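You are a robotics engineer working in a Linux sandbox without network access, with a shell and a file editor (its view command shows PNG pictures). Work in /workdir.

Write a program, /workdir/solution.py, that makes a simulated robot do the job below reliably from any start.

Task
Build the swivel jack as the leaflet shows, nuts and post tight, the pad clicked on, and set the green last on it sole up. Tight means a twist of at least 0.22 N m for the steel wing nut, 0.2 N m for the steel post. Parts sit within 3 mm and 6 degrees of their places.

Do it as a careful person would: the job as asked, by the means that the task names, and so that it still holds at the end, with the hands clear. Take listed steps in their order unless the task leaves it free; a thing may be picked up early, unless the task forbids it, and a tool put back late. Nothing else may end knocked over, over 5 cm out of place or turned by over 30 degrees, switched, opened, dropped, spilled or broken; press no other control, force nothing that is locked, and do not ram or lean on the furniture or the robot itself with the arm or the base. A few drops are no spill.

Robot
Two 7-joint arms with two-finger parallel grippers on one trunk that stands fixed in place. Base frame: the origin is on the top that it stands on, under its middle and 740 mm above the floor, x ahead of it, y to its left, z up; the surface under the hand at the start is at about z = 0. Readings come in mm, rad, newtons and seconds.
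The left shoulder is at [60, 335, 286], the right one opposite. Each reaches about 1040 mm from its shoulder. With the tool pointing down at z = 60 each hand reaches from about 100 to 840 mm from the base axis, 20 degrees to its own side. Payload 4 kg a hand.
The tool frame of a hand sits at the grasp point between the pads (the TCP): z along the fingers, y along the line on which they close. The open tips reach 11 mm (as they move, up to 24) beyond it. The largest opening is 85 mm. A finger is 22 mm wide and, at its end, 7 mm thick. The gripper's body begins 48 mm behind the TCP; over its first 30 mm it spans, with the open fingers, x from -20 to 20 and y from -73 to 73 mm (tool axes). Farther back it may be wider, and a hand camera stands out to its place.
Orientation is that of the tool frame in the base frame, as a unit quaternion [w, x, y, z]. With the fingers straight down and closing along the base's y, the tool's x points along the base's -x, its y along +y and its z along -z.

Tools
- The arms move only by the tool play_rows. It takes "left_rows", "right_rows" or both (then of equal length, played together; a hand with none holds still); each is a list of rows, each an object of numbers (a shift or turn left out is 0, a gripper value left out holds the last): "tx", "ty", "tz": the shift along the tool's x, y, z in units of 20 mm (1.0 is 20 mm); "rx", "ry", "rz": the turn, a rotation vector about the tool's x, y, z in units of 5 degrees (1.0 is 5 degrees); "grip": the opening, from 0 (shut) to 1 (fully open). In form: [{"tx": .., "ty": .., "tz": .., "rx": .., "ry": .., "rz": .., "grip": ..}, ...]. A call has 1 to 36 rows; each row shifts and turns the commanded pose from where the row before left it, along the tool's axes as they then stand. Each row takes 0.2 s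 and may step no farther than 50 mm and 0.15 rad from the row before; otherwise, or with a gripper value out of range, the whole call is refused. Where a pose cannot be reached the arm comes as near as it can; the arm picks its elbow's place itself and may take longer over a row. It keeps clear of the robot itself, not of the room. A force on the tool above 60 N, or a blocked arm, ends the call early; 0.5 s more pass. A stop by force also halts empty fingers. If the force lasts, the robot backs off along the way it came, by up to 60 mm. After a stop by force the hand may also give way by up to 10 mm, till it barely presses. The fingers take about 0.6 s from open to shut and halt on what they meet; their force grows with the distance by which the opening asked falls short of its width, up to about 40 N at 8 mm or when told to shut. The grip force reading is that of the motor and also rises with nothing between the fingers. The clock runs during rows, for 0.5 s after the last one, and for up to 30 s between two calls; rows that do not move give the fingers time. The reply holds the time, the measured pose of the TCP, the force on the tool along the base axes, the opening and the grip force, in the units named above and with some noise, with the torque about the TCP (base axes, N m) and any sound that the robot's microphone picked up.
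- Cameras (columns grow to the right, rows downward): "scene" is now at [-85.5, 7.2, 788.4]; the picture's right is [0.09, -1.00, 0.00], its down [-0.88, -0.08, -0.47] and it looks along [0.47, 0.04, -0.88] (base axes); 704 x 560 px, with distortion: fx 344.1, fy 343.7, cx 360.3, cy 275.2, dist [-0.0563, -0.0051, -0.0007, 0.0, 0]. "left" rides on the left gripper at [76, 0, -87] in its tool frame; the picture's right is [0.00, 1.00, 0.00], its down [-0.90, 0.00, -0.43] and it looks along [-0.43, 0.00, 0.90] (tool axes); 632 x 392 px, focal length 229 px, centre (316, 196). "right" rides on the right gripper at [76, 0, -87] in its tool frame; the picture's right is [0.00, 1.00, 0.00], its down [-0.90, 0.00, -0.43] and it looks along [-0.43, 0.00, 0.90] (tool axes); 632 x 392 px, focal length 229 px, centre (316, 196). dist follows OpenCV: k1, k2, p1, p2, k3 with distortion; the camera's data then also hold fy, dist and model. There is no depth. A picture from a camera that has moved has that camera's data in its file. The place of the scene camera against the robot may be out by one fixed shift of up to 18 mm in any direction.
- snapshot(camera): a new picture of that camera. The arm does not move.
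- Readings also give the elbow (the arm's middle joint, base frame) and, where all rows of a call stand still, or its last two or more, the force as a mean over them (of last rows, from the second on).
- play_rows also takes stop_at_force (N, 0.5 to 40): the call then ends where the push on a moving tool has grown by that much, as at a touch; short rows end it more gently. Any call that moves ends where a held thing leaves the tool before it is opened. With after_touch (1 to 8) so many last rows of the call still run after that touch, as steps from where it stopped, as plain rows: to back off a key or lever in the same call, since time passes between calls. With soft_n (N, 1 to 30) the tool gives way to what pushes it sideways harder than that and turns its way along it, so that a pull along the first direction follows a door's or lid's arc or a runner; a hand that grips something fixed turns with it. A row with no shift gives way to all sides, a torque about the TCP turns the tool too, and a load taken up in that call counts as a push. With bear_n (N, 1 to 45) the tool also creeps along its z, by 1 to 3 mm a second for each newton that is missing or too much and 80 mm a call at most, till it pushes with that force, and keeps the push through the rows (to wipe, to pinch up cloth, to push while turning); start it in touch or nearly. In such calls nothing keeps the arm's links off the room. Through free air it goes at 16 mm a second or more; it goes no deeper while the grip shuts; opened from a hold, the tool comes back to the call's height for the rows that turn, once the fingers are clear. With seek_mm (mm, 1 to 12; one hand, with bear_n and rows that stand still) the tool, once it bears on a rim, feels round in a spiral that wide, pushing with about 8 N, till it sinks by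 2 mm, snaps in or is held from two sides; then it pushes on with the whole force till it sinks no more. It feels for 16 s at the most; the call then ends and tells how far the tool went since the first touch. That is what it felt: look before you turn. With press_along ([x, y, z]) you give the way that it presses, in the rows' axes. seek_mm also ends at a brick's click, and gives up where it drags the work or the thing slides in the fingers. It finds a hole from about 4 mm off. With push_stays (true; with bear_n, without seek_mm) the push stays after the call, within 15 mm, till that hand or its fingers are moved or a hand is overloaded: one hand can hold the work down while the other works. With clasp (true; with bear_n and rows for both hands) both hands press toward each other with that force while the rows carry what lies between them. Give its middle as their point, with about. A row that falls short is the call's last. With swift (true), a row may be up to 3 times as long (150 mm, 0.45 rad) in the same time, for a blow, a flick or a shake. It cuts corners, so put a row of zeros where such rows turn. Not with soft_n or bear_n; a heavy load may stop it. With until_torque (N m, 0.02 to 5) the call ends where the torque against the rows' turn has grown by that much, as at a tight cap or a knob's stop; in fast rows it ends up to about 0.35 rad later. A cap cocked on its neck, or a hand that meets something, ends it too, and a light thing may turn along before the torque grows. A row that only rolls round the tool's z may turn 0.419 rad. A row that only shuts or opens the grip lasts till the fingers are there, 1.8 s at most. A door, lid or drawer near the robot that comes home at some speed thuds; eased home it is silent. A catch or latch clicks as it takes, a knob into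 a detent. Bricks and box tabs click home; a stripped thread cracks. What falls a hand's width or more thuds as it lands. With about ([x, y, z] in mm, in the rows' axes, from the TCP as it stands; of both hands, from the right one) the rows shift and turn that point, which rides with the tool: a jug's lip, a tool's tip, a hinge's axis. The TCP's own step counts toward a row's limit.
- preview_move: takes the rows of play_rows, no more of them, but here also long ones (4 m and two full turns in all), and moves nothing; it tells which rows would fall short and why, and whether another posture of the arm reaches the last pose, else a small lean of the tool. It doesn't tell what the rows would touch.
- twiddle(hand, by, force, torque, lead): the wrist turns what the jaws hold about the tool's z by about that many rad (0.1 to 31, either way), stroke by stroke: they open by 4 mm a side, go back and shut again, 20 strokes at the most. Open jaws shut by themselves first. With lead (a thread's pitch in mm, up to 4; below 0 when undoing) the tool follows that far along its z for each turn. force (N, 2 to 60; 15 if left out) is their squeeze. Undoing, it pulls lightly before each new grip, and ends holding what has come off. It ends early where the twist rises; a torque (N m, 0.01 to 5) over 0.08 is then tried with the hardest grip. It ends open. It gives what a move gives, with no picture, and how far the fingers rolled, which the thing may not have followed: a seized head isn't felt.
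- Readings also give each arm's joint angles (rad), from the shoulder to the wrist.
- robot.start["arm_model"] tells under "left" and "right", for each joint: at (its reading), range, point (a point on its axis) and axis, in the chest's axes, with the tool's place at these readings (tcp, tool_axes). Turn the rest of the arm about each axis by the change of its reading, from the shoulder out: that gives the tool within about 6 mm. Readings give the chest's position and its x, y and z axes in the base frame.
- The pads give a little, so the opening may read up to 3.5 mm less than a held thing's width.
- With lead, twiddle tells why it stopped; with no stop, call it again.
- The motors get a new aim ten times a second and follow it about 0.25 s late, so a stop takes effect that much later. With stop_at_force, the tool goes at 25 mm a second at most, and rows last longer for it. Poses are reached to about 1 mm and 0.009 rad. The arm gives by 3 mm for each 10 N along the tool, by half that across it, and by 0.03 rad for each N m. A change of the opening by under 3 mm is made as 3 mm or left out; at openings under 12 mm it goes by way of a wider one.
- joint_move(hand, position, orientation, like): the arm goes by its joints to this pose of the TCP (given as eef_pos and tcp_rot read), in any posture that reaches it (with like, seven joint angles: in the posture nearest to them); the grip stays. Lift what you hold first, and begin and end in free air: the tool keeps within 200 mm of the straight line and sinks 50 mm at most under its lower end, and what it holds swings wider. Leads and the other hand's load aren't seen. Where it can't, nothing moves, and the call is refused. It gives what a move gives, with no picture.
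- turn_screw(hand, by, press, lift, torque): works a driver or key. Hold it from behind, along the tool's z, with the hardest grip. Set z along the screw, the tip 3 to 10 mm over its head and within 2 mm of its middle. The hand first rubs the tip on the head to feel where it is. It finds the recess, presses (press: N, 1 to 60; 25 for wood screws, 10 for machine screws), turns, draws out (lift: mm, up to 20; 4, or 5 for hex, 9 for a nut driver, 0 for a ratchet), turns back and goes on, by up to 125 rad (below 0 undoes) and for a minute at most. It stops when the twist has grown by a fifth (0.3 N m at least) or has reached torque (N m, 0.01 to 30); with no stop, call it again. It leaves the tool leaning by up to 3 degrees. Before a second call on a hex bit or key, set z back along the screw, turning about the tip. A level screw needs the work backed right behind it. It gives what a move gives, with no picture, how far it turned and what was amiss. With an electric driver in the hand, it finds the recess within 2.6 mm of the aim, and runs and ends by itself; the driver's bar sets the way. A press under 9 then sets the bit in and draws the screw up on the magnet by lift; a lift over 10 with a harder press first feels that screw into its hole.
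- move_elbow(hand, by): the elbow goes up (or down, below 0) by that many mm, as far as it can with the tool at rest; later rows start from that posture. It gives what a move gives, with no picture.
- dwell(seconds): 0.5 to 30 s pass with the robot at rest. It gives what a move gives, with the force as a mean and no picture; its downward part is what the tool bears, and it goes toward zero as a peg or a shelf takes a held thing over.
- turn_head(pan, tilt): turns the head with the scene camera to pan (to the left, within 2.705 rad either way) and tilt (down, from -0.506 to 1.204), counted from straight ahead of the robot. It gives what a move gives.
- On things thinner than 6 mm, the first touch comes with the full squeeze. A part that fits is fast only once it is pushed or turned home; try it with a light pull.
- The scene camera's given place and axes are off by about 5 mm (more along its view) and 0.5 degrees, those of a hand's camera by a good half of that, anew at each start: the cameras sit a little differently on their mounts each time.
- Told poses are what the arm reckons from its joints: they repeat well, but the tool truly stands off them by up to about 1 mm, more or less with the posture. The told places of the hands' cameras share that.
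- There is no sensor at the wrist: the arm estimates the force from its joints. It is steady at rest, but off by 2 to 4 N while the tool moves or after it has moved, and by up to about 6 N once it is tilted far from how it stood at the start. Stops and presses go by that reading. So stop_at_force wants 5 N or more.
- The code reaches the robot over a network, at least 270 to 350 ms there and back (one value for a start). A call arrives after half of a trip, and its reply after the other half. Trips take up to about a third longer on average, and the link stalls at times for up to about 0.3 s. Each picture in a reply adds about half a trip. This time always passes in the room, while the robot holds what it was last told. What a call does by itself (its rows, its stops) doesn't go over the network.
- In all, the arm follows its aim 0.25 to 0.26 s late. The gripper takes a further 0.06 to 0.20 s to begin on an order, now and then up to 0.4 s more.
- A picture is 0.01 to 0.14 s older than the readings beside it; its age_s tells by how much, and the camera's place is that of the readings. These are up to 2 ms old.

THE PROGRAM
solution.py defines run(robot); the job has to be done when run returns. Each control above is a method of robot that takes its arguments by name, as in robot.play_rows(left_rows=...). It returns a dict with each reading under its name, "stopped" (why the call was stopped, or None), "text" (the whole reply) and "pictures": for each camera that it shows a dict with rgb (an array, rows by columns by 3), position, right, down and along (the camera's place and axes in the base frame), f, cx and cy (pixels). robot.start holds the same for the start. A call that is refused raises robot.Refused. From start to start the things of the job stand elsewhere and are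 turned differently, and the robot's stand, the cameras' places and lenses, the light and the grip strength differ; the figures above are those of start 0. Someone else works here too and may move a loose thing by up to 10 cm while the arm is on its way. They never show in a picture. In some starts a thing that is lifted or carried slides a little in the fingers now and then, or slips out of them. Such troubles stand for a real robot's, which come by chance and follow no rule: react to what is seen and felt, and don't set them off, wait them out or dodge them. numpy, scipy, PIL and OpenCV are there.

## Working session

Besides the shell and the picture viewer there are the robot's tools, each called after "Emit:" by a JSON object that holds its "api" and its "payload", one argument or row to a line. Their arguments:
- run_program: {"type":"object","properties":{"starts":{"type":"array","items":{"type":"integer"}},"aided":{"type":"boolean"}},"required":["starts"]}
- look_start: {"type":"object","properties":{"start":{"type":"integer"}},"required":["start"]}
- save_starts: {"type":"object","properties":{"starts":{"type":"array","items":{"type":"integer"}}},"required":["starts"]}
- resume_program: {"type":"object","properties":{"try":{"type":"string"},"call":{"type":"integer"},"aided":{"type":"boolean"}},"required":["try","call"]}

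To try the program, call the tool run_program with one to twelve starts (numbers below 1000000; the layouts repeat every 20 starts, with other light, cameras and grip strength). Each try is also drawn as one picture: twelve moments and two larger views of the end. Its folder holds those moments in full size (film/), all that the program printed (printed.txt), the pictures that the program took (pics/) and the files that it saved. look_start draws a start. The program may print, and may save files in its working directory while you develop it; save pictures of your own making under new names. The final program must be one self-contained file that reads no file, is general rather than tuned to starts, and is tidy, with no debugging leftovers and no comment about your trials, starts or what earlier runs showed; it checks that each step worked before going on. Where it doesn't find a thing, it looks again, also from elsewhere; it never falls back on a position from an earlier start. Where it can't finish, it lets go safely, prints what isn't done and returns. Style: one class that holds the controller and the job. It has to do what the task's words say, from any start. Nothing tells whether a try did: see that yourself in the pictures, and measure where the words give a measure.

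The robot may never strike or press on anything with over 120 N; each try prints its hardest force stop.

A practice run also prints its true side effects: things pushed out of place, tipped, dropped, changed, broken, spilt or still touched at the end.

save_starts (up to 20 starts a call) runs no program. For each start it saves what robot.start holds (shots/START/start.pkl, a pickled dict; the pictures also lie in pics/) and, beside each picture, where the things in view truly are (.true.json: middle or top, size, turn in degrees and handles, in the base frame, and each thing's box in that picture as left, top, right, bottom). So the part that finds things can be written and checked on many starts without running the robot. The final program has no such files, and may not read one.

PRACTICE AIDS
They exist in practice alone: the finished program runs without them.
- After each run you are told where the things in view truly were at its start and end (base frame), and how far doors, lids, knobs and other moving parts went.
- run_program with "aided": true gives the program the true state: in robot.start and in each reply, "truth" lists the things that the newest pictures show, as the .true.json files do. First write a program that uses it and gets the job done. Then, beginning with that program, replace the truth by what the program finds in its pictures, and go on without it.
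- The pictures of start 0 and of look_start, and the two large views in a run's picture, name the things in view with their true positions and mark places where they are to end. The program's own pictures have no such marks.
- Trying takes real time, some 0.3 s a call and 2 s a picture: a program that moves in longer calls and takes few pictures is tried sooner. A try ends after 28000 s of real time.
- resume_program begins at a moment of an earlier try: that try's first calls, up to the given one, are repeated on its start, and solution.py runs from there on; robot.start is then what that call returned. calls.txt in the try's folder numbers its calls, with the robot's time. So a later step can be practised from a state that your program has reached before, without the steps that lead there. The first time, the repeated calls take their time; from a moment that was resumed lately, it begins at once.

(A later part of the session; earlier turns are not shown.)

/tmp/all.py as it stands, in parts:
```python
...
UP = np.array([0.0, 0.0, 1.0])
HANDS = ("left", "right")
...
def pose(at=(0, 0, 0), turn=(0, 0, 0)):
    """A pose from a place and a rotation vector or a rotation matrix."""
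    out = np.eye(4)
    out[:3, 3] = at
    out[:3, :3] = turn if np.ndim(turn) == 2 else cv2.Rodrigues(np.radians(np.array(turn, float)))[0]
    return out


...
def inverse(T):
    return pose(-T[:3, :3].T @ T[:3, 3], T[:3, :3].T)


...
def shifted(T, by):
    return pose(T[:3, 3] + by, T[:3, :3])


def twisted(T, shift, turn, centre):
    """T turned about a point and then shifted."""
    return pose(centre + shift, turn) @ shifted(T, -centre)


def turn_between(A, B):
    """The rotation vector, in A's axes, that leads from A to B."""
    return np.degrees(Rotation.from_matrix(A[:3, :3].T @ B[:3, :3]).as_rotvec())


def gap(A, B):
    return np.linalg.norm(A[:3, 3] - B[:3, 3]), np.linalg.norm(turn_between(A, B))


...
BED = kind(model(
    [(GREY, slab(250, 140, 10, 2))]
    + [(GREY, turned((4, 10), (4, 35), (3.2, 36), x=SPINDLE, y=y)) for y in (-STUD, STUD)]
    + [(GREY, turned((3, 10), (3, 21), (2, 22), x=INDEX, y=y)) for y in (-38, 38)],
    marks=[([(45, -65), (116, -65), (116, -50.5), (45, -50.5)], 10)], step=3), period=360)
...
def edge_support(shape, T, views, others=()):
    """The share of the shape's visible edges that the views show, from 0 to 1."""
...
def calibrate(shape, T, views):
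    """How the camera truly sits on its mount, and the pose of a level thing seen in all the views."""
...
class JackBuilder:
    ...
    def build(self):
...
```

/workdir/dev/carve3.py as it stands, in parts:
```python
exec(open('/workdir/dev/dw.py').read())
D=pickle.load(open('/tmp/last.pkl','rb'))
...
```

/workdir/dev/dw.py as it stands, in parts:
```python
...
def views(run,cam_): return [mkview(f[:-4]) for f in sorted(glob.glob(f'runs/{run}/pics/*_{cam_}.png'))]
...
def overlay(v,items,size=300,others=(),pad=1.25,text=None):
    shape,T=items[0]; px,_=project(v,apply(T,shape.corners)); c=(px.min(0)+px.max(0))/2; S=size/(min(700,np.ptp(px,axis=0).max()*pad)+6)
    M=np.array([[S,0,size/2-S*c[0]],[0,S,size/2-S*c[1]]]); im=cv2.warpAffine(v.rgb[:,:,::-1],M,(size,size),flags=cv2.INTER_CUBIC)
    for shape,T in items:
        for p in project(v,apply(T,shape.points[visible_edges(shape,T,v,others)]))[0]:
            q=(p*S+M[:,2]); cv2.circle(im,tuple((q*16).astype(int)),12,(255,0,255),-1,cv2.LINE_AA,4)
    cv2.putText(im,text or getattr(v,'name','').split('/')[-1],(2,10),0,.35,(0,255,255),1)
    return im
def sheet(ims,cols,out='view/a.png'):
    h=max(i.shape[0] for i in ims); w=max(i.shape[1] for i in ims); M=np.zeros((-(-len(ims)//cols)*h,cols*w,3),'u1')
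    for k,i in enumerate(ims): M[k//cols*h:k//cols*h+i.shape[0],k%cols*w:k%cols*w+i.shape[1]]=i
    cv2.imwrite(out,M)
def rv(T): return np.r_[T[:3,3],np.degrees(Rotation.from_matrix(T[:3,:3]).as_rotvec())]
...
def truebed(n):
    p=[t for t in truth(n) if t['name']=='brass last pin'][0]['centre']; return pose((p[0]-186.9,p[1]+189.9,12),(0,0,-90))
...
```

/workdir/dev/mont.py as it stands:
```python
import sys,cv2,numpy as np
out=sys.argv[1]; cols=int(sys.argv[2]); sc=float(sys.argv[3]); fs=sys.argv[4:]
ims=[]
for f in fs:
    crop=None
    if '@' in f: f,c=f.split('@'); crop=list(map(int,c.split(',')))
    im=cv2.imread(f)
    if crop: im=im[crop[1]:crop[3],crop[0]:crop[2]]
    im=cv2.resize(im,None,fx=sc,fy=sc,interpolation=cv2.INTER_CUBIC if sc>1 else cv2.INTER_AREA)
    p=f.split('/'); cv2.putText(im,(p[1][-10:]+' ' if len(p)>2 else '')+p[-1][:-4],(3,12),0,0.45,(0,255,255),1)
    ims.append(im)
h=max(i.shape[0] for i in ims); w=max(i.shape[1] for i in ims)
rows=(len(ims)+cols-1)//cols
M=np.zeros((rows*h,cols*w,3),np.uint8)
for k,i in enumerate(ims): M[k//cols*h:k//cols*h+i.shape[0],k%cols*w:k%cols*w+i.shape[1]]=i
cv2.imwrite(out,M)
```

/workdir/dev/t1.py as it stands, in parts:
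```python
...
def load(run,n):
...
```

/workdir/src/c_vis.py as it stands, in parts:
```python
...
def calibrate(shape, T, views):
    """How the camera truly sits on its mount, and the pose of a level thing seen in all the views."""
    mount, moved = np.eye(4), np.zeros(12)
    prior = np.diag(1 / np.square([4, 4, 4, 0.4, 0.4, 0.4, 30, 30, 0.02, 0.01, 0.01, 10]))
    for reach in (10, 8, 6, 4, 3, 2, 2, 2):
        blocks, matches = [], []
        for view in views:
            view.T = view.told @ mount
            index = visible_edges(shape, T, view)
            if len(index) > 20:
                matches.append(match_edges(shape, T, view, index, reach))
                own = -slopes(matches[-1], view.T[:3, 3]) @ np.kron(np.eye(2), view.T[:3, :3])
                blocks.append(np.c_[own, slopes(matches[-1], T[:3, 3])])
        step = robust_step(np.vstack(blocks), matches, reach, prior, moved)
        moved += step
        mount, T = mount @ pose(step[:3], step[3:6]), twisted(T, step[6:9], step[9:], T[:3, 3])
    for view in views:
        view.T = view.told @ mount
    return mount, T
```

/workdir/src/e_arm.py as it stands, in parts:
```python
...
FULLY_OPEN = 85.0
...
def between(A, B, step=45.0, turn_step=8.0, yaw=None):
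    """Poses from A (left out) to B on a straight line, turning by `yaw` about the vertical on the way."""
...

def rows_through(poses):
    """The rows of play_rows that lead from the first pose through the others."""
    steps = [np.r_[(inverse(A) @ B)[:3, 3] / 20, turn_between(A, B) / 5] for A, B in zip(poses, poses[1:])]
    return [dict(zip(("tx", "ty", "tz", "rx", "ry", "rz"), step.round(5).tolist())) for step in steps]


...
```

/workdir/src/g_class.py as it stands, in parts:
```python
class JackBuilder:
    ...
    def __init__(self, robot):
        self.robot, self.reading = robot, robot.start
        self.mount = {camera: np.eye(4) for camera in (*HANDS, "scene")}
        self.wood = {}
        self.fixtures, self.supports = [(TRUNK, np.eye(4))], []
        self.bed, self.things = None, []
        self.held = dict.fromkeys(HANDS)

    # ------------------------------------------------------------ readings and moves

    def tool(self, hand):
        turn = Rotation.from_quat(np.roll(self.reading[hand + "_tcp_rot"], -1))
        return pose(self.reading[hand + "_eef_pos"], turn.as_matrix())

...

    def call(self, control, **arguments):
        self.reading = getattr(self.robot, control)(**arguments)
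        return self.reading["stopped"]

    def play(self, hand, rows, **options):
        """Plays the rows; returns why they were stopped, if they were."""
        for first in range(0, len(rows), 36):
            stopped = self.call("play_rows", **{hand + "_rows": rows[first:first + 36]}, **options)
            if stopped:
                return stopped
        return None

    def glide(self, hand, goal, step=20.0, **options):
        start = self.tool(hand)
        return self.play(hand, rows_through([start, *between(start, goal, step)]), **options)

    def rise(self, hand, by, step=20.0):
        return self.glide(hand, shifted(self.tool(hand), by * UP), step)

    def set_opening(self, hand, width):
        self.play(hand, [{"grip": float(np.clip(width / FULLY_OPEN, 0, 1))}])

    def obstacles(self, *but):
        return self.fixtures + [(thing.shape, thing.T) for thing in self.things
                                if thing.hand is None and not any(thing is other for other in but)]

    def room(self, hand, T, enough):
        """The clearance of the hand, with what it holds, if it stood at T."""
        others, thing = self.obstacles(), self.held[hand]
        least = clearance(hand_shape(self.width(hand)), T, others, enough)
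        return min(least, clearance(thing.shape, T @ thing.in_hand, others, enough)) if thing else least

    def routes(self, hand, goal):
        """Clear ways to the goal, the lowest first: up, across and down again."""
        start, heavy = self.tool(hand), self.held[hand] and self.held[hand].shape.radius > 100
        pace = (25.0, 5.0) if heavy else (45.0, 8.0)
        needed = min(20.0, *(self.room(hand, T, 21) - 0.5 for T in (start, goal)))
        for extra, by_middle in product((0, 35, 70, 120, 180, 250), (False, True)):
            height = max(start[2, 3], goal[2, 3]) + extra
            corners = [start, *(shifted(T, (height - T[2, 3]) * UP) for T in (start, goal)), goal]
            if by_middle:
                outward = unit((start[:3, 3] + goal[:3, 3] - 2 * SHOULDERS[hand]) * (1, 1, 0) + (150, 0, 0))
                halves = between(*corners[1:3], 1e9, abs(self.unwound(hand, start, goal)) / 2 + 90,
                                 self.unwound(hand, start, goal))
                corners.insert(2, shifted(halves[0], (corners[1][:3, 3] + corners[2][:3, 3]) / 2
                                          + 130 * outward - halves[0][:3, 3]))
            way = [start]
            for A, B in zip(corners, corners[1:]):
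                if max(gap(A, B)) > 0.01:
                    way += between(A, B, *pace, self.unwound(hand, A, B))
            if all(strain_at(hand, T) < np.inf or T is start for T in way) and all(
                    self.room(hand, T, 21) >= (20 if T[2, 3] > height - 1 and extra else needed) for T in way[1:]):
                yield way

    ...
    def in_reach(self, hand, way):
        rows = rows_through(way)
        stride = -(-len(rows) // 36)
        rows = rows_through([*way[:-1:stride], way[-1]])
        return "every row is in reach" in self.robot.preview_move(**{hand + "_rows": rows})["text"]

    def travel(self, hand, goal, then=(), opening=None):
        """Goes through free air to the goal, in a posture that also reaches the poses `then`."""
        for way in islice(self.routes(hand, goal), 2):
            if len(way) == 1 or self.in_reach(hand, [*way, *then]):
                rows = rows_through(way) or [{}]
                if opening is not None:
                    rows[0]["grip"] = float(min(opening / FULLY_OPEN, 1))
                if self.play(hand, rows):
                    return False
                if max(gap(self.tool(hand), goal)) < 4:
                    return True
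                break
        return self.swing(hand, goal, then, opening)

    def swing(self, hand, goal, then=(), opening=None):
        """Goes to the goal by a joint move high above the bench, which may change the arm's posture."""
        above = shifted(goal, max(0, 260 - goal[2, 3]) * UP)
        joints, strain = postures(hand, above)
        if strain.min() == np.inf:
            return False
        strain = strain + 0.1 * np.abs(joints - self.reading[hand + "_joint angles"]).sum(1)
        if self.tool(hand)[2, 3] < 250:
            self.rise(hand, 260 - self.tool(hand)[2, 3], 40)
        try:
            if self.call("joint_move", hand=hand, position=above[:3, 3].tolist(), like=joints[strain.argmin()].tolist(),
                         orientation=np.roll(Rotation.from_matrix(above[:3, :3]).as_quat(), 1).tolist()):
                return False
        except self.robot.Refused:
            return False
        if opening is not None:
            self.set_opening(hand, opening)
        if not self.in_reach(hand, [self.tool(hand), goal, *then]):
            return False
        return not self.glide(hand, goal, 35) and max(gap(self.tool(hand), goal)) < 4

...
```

```bash
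cd /workdir; cat > dev/t7.py <<'E'
exec(open('/workdir/dev/dw.py').read())
run='010_start0'
st=pickle.load(open(f'runs/{run}/state_22.pkl','rb'))
print({k:rv(v) for k,v in st['mount'].items()}, rv(st['home']), rv(truebed(0)))
for h in HANDS:
    V=views(run,h)[1:]
    for sub in (V[:5],V):
      for T0 in (truebed(0),st['home']):
        m,T=calibrate(BED,T0,sub); print(h,len(sub),rv(m),rv(T),[round(edge_support(BED,T,[v]),2) for v in sub])
V=views(run,'left')[1:6]; m,T=calibrate(BED,truebed(0),V)
sheet([overlay(v,[(BED,T)],600,pad=1.1) for v in V],3)
E
rm -f view/a.png; python3 dev/t7.py; cat runs/010_start0/pics/056_left.json
```

```text
{'left': array([-3.24, -1.12,  1.63,  0.05,  0.09, -0.06]), 'right': array([ 0.12, -0.41, -2.04,  0.7 , -0.05, -0.33]), 'scene': array([0., 0., 0., 0., 0., 0.])} [254.34  59.39  12.09   0.01  -0.01 -90.1 ] [251.1  62.9  12.    0.    0.  -90. ]
left 5 [-5.22  2.19  2.35  0.11 -0.04 -0.13] [251.45  62.56  12.     0.     0.   -90.05] [np.float64(0.37), np.float64(0.42), np.float64(0.49), np.float64(0.5), np.float64(0.45)]
left 5 [-5.22  2.23  2.27  0.11 -0.04 -0.13] [251.45  62.54  12.09   0.01  -0.01 -90.05] [np.float64(0.37), np.float64(0.42), np.float64(0.49), np.float64(0.49), np.float64(0.45)]
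left 16 [-4.8  -0.22  1.44 -0.28 -0.13 -0.09] [251.5   62.8   12.     0.01   0.01 -90.13] [np.float64(0.35), np.float64(0.36), np.float64(0.43), np.float64(0.43), np.float64(0.44), np.float64(0.29), np.float64(0.26), np.float64(0.32), np.float64(0.18), np.float64(0.32), np.float64(0.34), np.float64(0.28), np.float64(0.36), np.float64(0.34), np.float64(0.37), np.float64(0.27)]
left 16 [-4.8  -0.12  1.38 -0.26 -0.13 -0.08] [251.5   62.82  12.09   0.02  -0.   -90.14] [np.float64(0.35), np.float64(0.36), np.float64(0.43), np.float64(0.43), np.float64(0.44), np.float64(0.29), np.float64(0.26), np.float64(0.32), np.float64(0.18), np.float64(0.32), np.float64(0.34), np.float64(0.3), np.float64(0.36), np.float64(0.34), np.float64(0.36), np.float64(0.27)]
right 5 [-0.45 -1.12 -2.19  0.54  0.05 -0.2 ] [251.5   62.85  12.    -0.     0.   -89.94] [np.float64(0.42), np.float64(0.41), np.float64(0.58), np.float64(0.58), np.float64(0.61)]
right 5 [-0.46 -1.09 -2.26  0.54  0.05 -0.19] [251.5   62.85  12.09   0.01  -0.01 -89.94] [np.float64(0.42), np.float64(0.41), np.float64(0.58), np.float64(0.58), np.float64(0.61)]
right 5 [-0.45 -1.12 -2.19  0.54  0.05 -0.2 ] [251.5   62.85  12.    -0.     0.   -89.94] [np.float64(0.42), np.float64(0.41), np.float64(0.58), np.float64(0.58), np.float64(0.61)]
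right 5 [-0.46 -1.09 -2.26  0.54  0.05 -0.19] [251.5   62.85  12.09   0.01  -0.01 -89.94] [np.float64(0.42), np.float64(0.41), np.float64(0.58), np.float64(0.58), np.float64(0.61)]
{"position": [349.1, 41.4, 170.6], "right": [-0.0109, -1.0, 0.0053], "down": [-0.7935, 0.0119, 0.6085], "along": [-0.6085, 0.0025, -0.7936], "f": 229.3, "cx": 316.0, "cy": 196.0, "age_s": 0.113}
```

View /workdir/view/a.png

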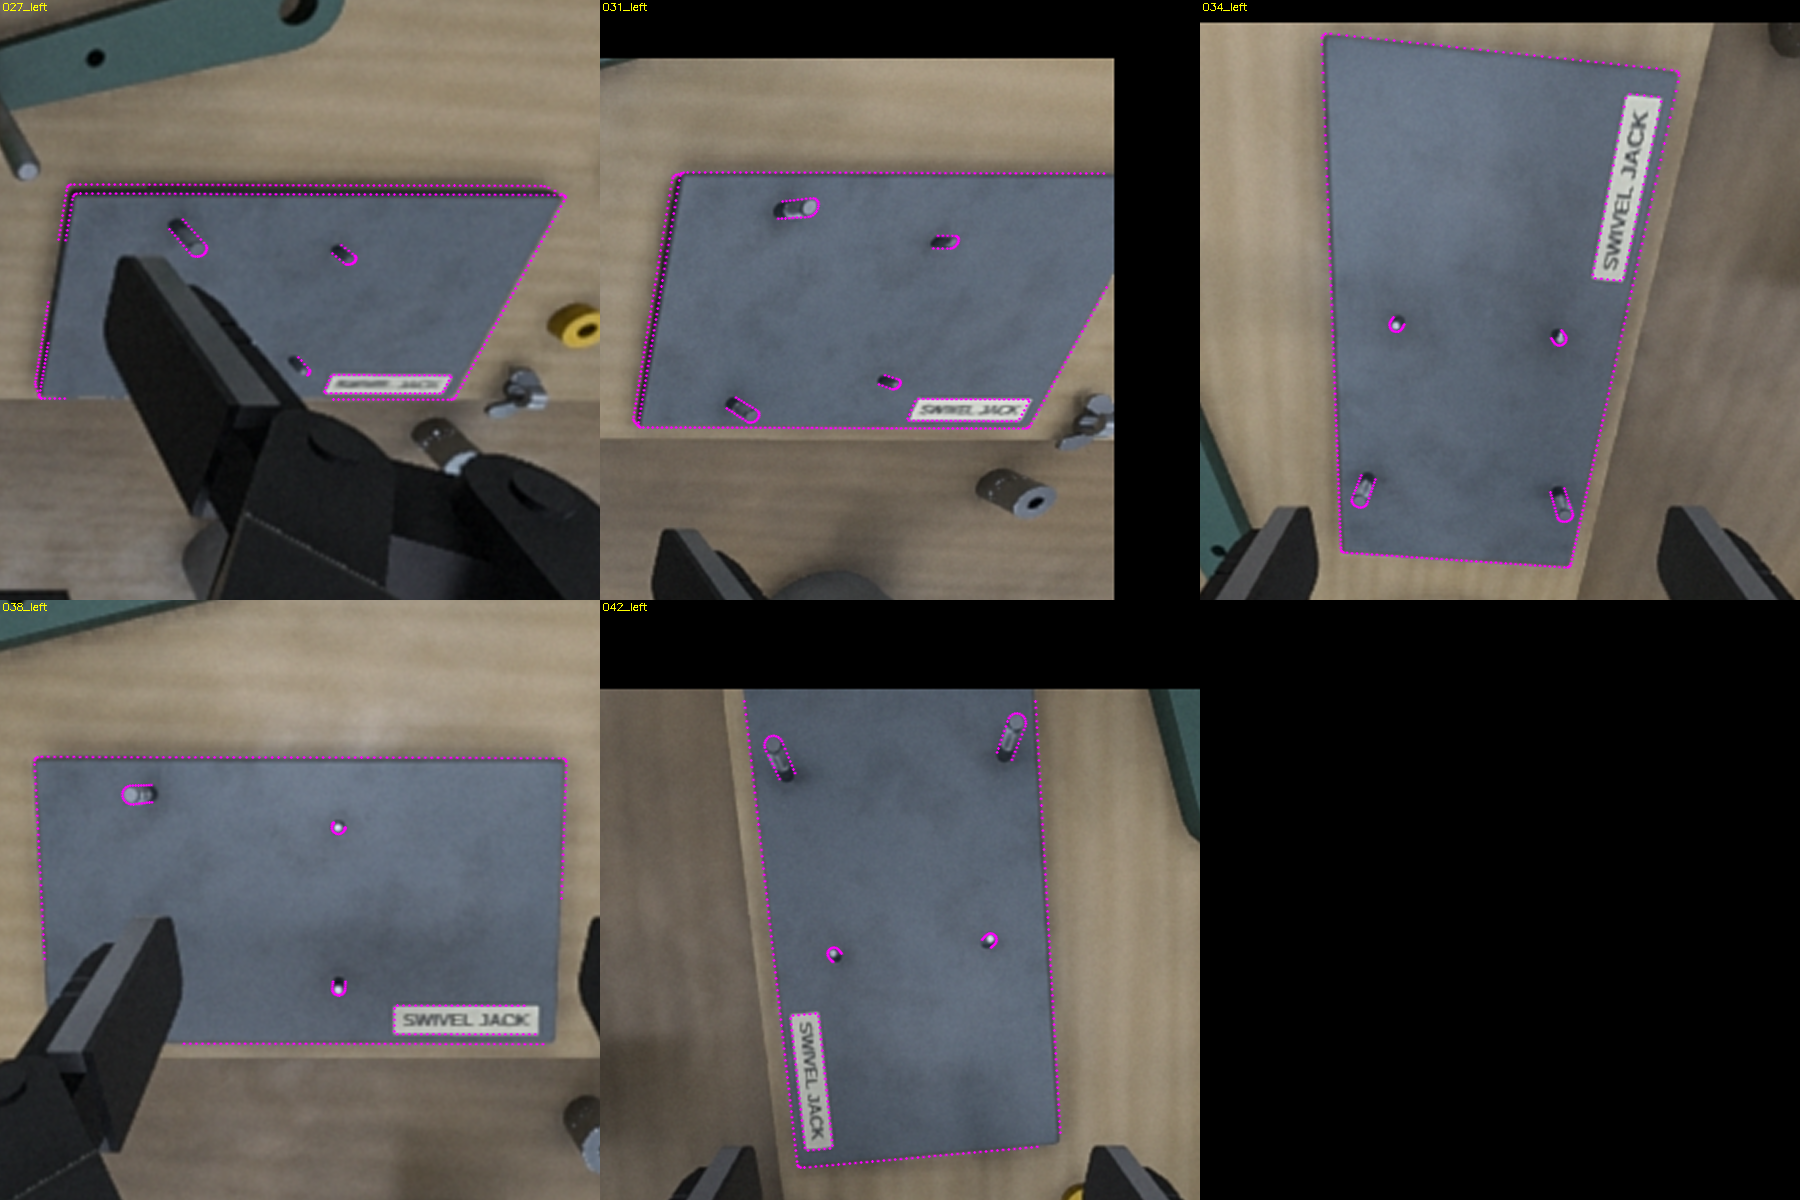

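```bash
cd /workdir; python3 - <<'E'
import pickle
R=pickle.load(open('runs/010_start0/replies.pkl','rb'))
for i in (60,61,114,115,116,117,118,-3,-2,-1):
    if i<len(R) and isinstance(R[i],dict): print(i,[l for l in R[i]['text'].split('\n') if not l.startswith(('left_','right_','chest','head'))], R[i].get('stopped'))
print(len(R))
E
ls runs/010_start0/pics | tail -4; tail -5 runs/010_start0/calls.txt; cat runs/010_start0/printed.txt | head; python3 dev/mont.py view/a.png 2 1.4 runs/010_start0/pics/056_left.png runs/010_start0/pics/099_left.png runs/010_start0/pics/103_left.png $(ls runs/010_start0/pics/*left.png | tail -1)
```

```text
60 ['time_s: 110.9', "left joints allow a turn about the tool's z of: [5.236, -3.84]"] None
61 ['time_s: 113.8', "left joints allow a turn about the tool's z of: [5.236, -3.665]"] None
-3 ['time_s: 163.7', "left joints allow a turn about the tool's z of: [4.887, -3.84]", "stopped in row 7 (left hand): the force on the tool changed by as much as was asked; the commanded pose now lies on the row's line, as far along as the tool got"] stopped in row 7 (left hand): the force on the tool changed by as much as was asked; the commanded pose now lies on the row's line, as far along as the tool got
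-2 ['time_s: 164.8', "left joints allow a turn about the tool's z of: [4.887, -3.84]"] None
-1 ['time_s: 171.4', "left joints allow a turn about the tool's z of: [4.887, -3.84]", 'the left tool went since the first touch: [1.7, -1.7, -4.4]', 'stopped in row 3 (left hand): the held thing left the tool; the commanded pose is now the measured one'] stopped in row 3 (left hand): the held thing left the tool; the commanded pose is now the measured one
94
103_left.json
103_left.png
111_left.json
111_left.png
89 158.9 s snapshot
90 161.5 s play_rows
91 163.7 s play_rows
92 164.8 s play_rows
93 171.4 s play_rows
er", self.place_on(self.bed, SPINDLE, y, 20, 16, drop=3))
    ~~~~~~~~~~~~~^^^^^^^^^^^^^^^^^^^^^^^^^^^^^^^^^^^^^^^^^^^^^^^^^^^^^^^^^^^^^^^
  File "solution.py", line 1269, in f
    r=g(*a,**k); extra=''
  File "solution.py", line 1208, in fit_part
    raise RuntimeError("stuck")
RuntimeError: stuck
```

View /workdir/view/a.png

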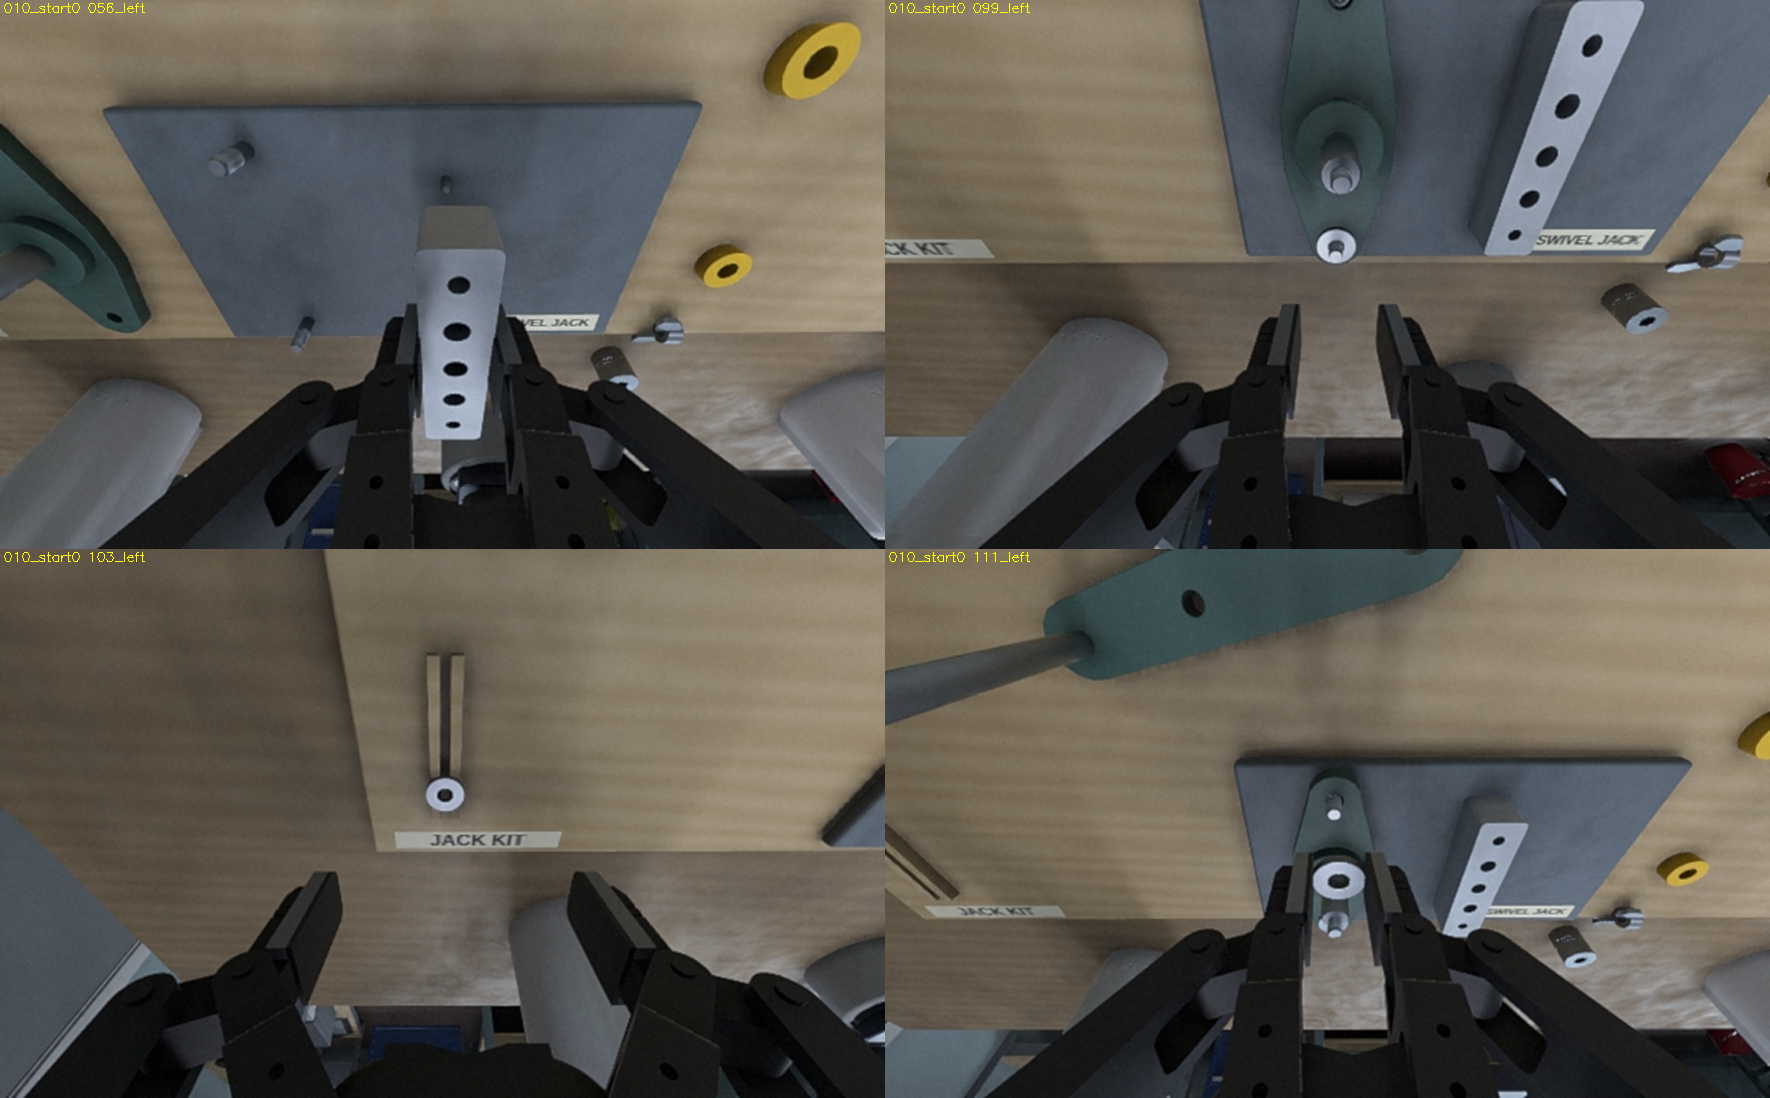

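```bash
cd /workdir; python3 - <<'E'
import re
p='src/g_class.py'; s=open(p).read()
a=s.index("    def call(self"); b=s.index("    def obstacles(")
s=s[:a]+'''    def call(self, control, **arguments):
        """Runs a control of the robot; returns why it was stopped, if it was."""
        self.reading = getattr(self.robot, control)(**arguments)
        if "hand" in arguments:
            self.aimed[arguments["hand"]] = self.tool(arguments["hand"])
        return self.reading["stopped"]

    def follow(self, hand, way, opening=None, **options):
        """Moves the tool through the poses and keeps track of the commanded one, on which rows build."""
        for first in range(0, len(way), 36):
            leg = [self.aimed[hand], *way[first:first + 36]]
            rows = rows_through(leg)
            if opening is not None:
                rows[0]["grip"] = float(np.clip(opening / FULLY_OPEN, 0, 1))
            stopped = self.call("play_rows", **{hand + "_rows": rows}, **options)
            now = self.tool(hand)
            if stopped and "on the row's line" in stopped:
                self.aimed[hand] = min((T for A, B in zip(leg, leg[1:]) for T in between(A, B, 0.2, 0.5)),
                                       key=lambda T: sum(gap(T, now)))
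            elif stopped or "bear_n" in options or max(gap(leg[-1], now)) > 8:
                self.aimed[hand] = now
            else:
                free = not options and max(gap(leg[0], leg[-1])) > 8
                self.aimed[hand] = part_way(leg[-1], now, 0.4 * free)
            if stopped:
                return stopped
        return None

    def glide(self, hand, goal, step=20.0, **options):
        return self.follow(hand, between(self.aimed[hand], goal, step), **options)

    def rise(self, hand, by, step=20.0):
        return self.glide(hand, shifted(self.aimed[hand], by * UP), step)

    def set_opening(self, hand, width):
        self.follow(hand, [self.aimed[hand]], width)

'''+s[b:]
s=s.replace("        self.held = dict.fromkeys(HANDS)\n","        self.held = dict.fromkeys(HANDS)\n        self.aimed = {hand: self.tool(hand) for hand in HANDS}\n")
s=s.replace("start, heavy = self.tool(hand), self.held","start, heavy = self.aimed[hand], self.held")
s=s.replace('''                rows = rows_through(way) or [{}]
                if opening is not None:
                    rows[0]["grip"] = float(min(opening / FULLY_OPEN, 1))
                if self.play(hand, rows):
''','''                if self.follow(hand, way[1:] or way, opening):
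''')
s=s.replace("if not self.in_reach(hand, [self.tool(hand), goal, *then]):","if not self.in_reach(hand, [self.aimed[hand], goal, *then]):")
open(p,'w').write(s)
p='src/e_arm.py'; s=open(p).read()
s=s.replace('''def rows_through(''','''def part_way(A, B, share):
    return A @ pose(share * (inverse(A) @ B)[:3, 3], share * turn_between(A, B))


def rows_through(''')
open(p,'w').write(s)
p='src/c_vis.py'; s=open(p).read()
s=s.replace("for reach in (10, 8, 6, 4, 3, 2, 2, 2):","for reach in (14, 12, 10, 10, 8, 8, 6, 6, 4, 4, 3, 3, 2, 2, 2):")
open(p,'w').write(s)
E
cat > dev/t8.py <<'E'
__name__='x'
exec(open('/workdir/dev/t4.py').read()); exec(open('dev/harness.py').read())
rng=np.random.default_rng(0)
for run,n in [('010_start0',0)]+[(f'009_start{n}',n) for n in (1,4,7)]:
  for h in HANDS:
    V=views(run,h)[1:]; V=V[:5] if n==0 else V
    out=[]
    for k in range(6):
        T0=twisted(truebed(n),np.r_[rng.normal(0,6,2),0],(0,0,rng.normal(0,.7)),truebed(n)[:3,3]); m,T=calibrate(BED,T0,V); out.append((rv(T)-rv(truebed(n)))[:2].round(1).tolist())
    print(run,h,out,rv(m))
E
python3 dev/t8.py
```

```text
010_start0 left [[0.3, -0.3], [0.4, -0.3], [0.3, -0.3], [0.4, -0.3], [-5.3, -0.4], [0.3, -0.3]] [-5.2  2.2  2.3  0.1 -0.  -0.1]
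010_start0 right [[0.4, -0.0], [0.4, -0.0], [0.4, -0.0], [0.4, -0.0], [0.4, -0.0], [0.4, -0.0]] [-0.5 -1.1 -2.2  0.5  0.1 -0.2]
009_start1 left [[0.3, 0.3], [0.3, 0.3], [0.3, 0.3], [0.3, 0.3], [0.3, 0.3], [0.3, 0.3]] [-1.5  2.1  4.1 -0.   0.1 -0.2]
009_start1 right [[-0.0, 1.0], [-0.0, 1.0], [-0.0, 1.0], [-0.0, 1.0], [-0.0, 1.0], [-12.1, 0.8]] [ 5.2 -1.6 -3.7 -0.1 -0.5 -2.1]
009_start4 left [[0.5, 0.1], [0.5, 0.1], [0.5, 0.1], [0.5, 0.1], [0.5, 0.1], [0.5, 0.1]] [-2.2  0.2 -5.2  0.2  0.2  0.3]
009_start4 right [[0.9, 0.1], [0.9, 0.1], [0.9, 0.1], [-5.1, 6.2], [0.9, 0.1], [-3.3, 1.4]] [-5.6  2.3  1.8 -0.2  0.8 -0.8]
009_start7 left [[-9.9, 0.3], [-0.5, 0.5], [-0.5, 0.5], [-0.5, 0.5], [-0.5, 0.5], [-0.5, 0.5]] [-1.5 -0.9 -3.2 -0.2  0.5  0.2]
009_start7 right [[-4.2, 0.9], [-6.2, -4.4], [-0.6, 1.0], [-0.6, 0.9], [-12.9, 0.8], [-0.6, 0.9]] [-0.5  0.2 -5.4  0.3 -0.5  0. ]
```

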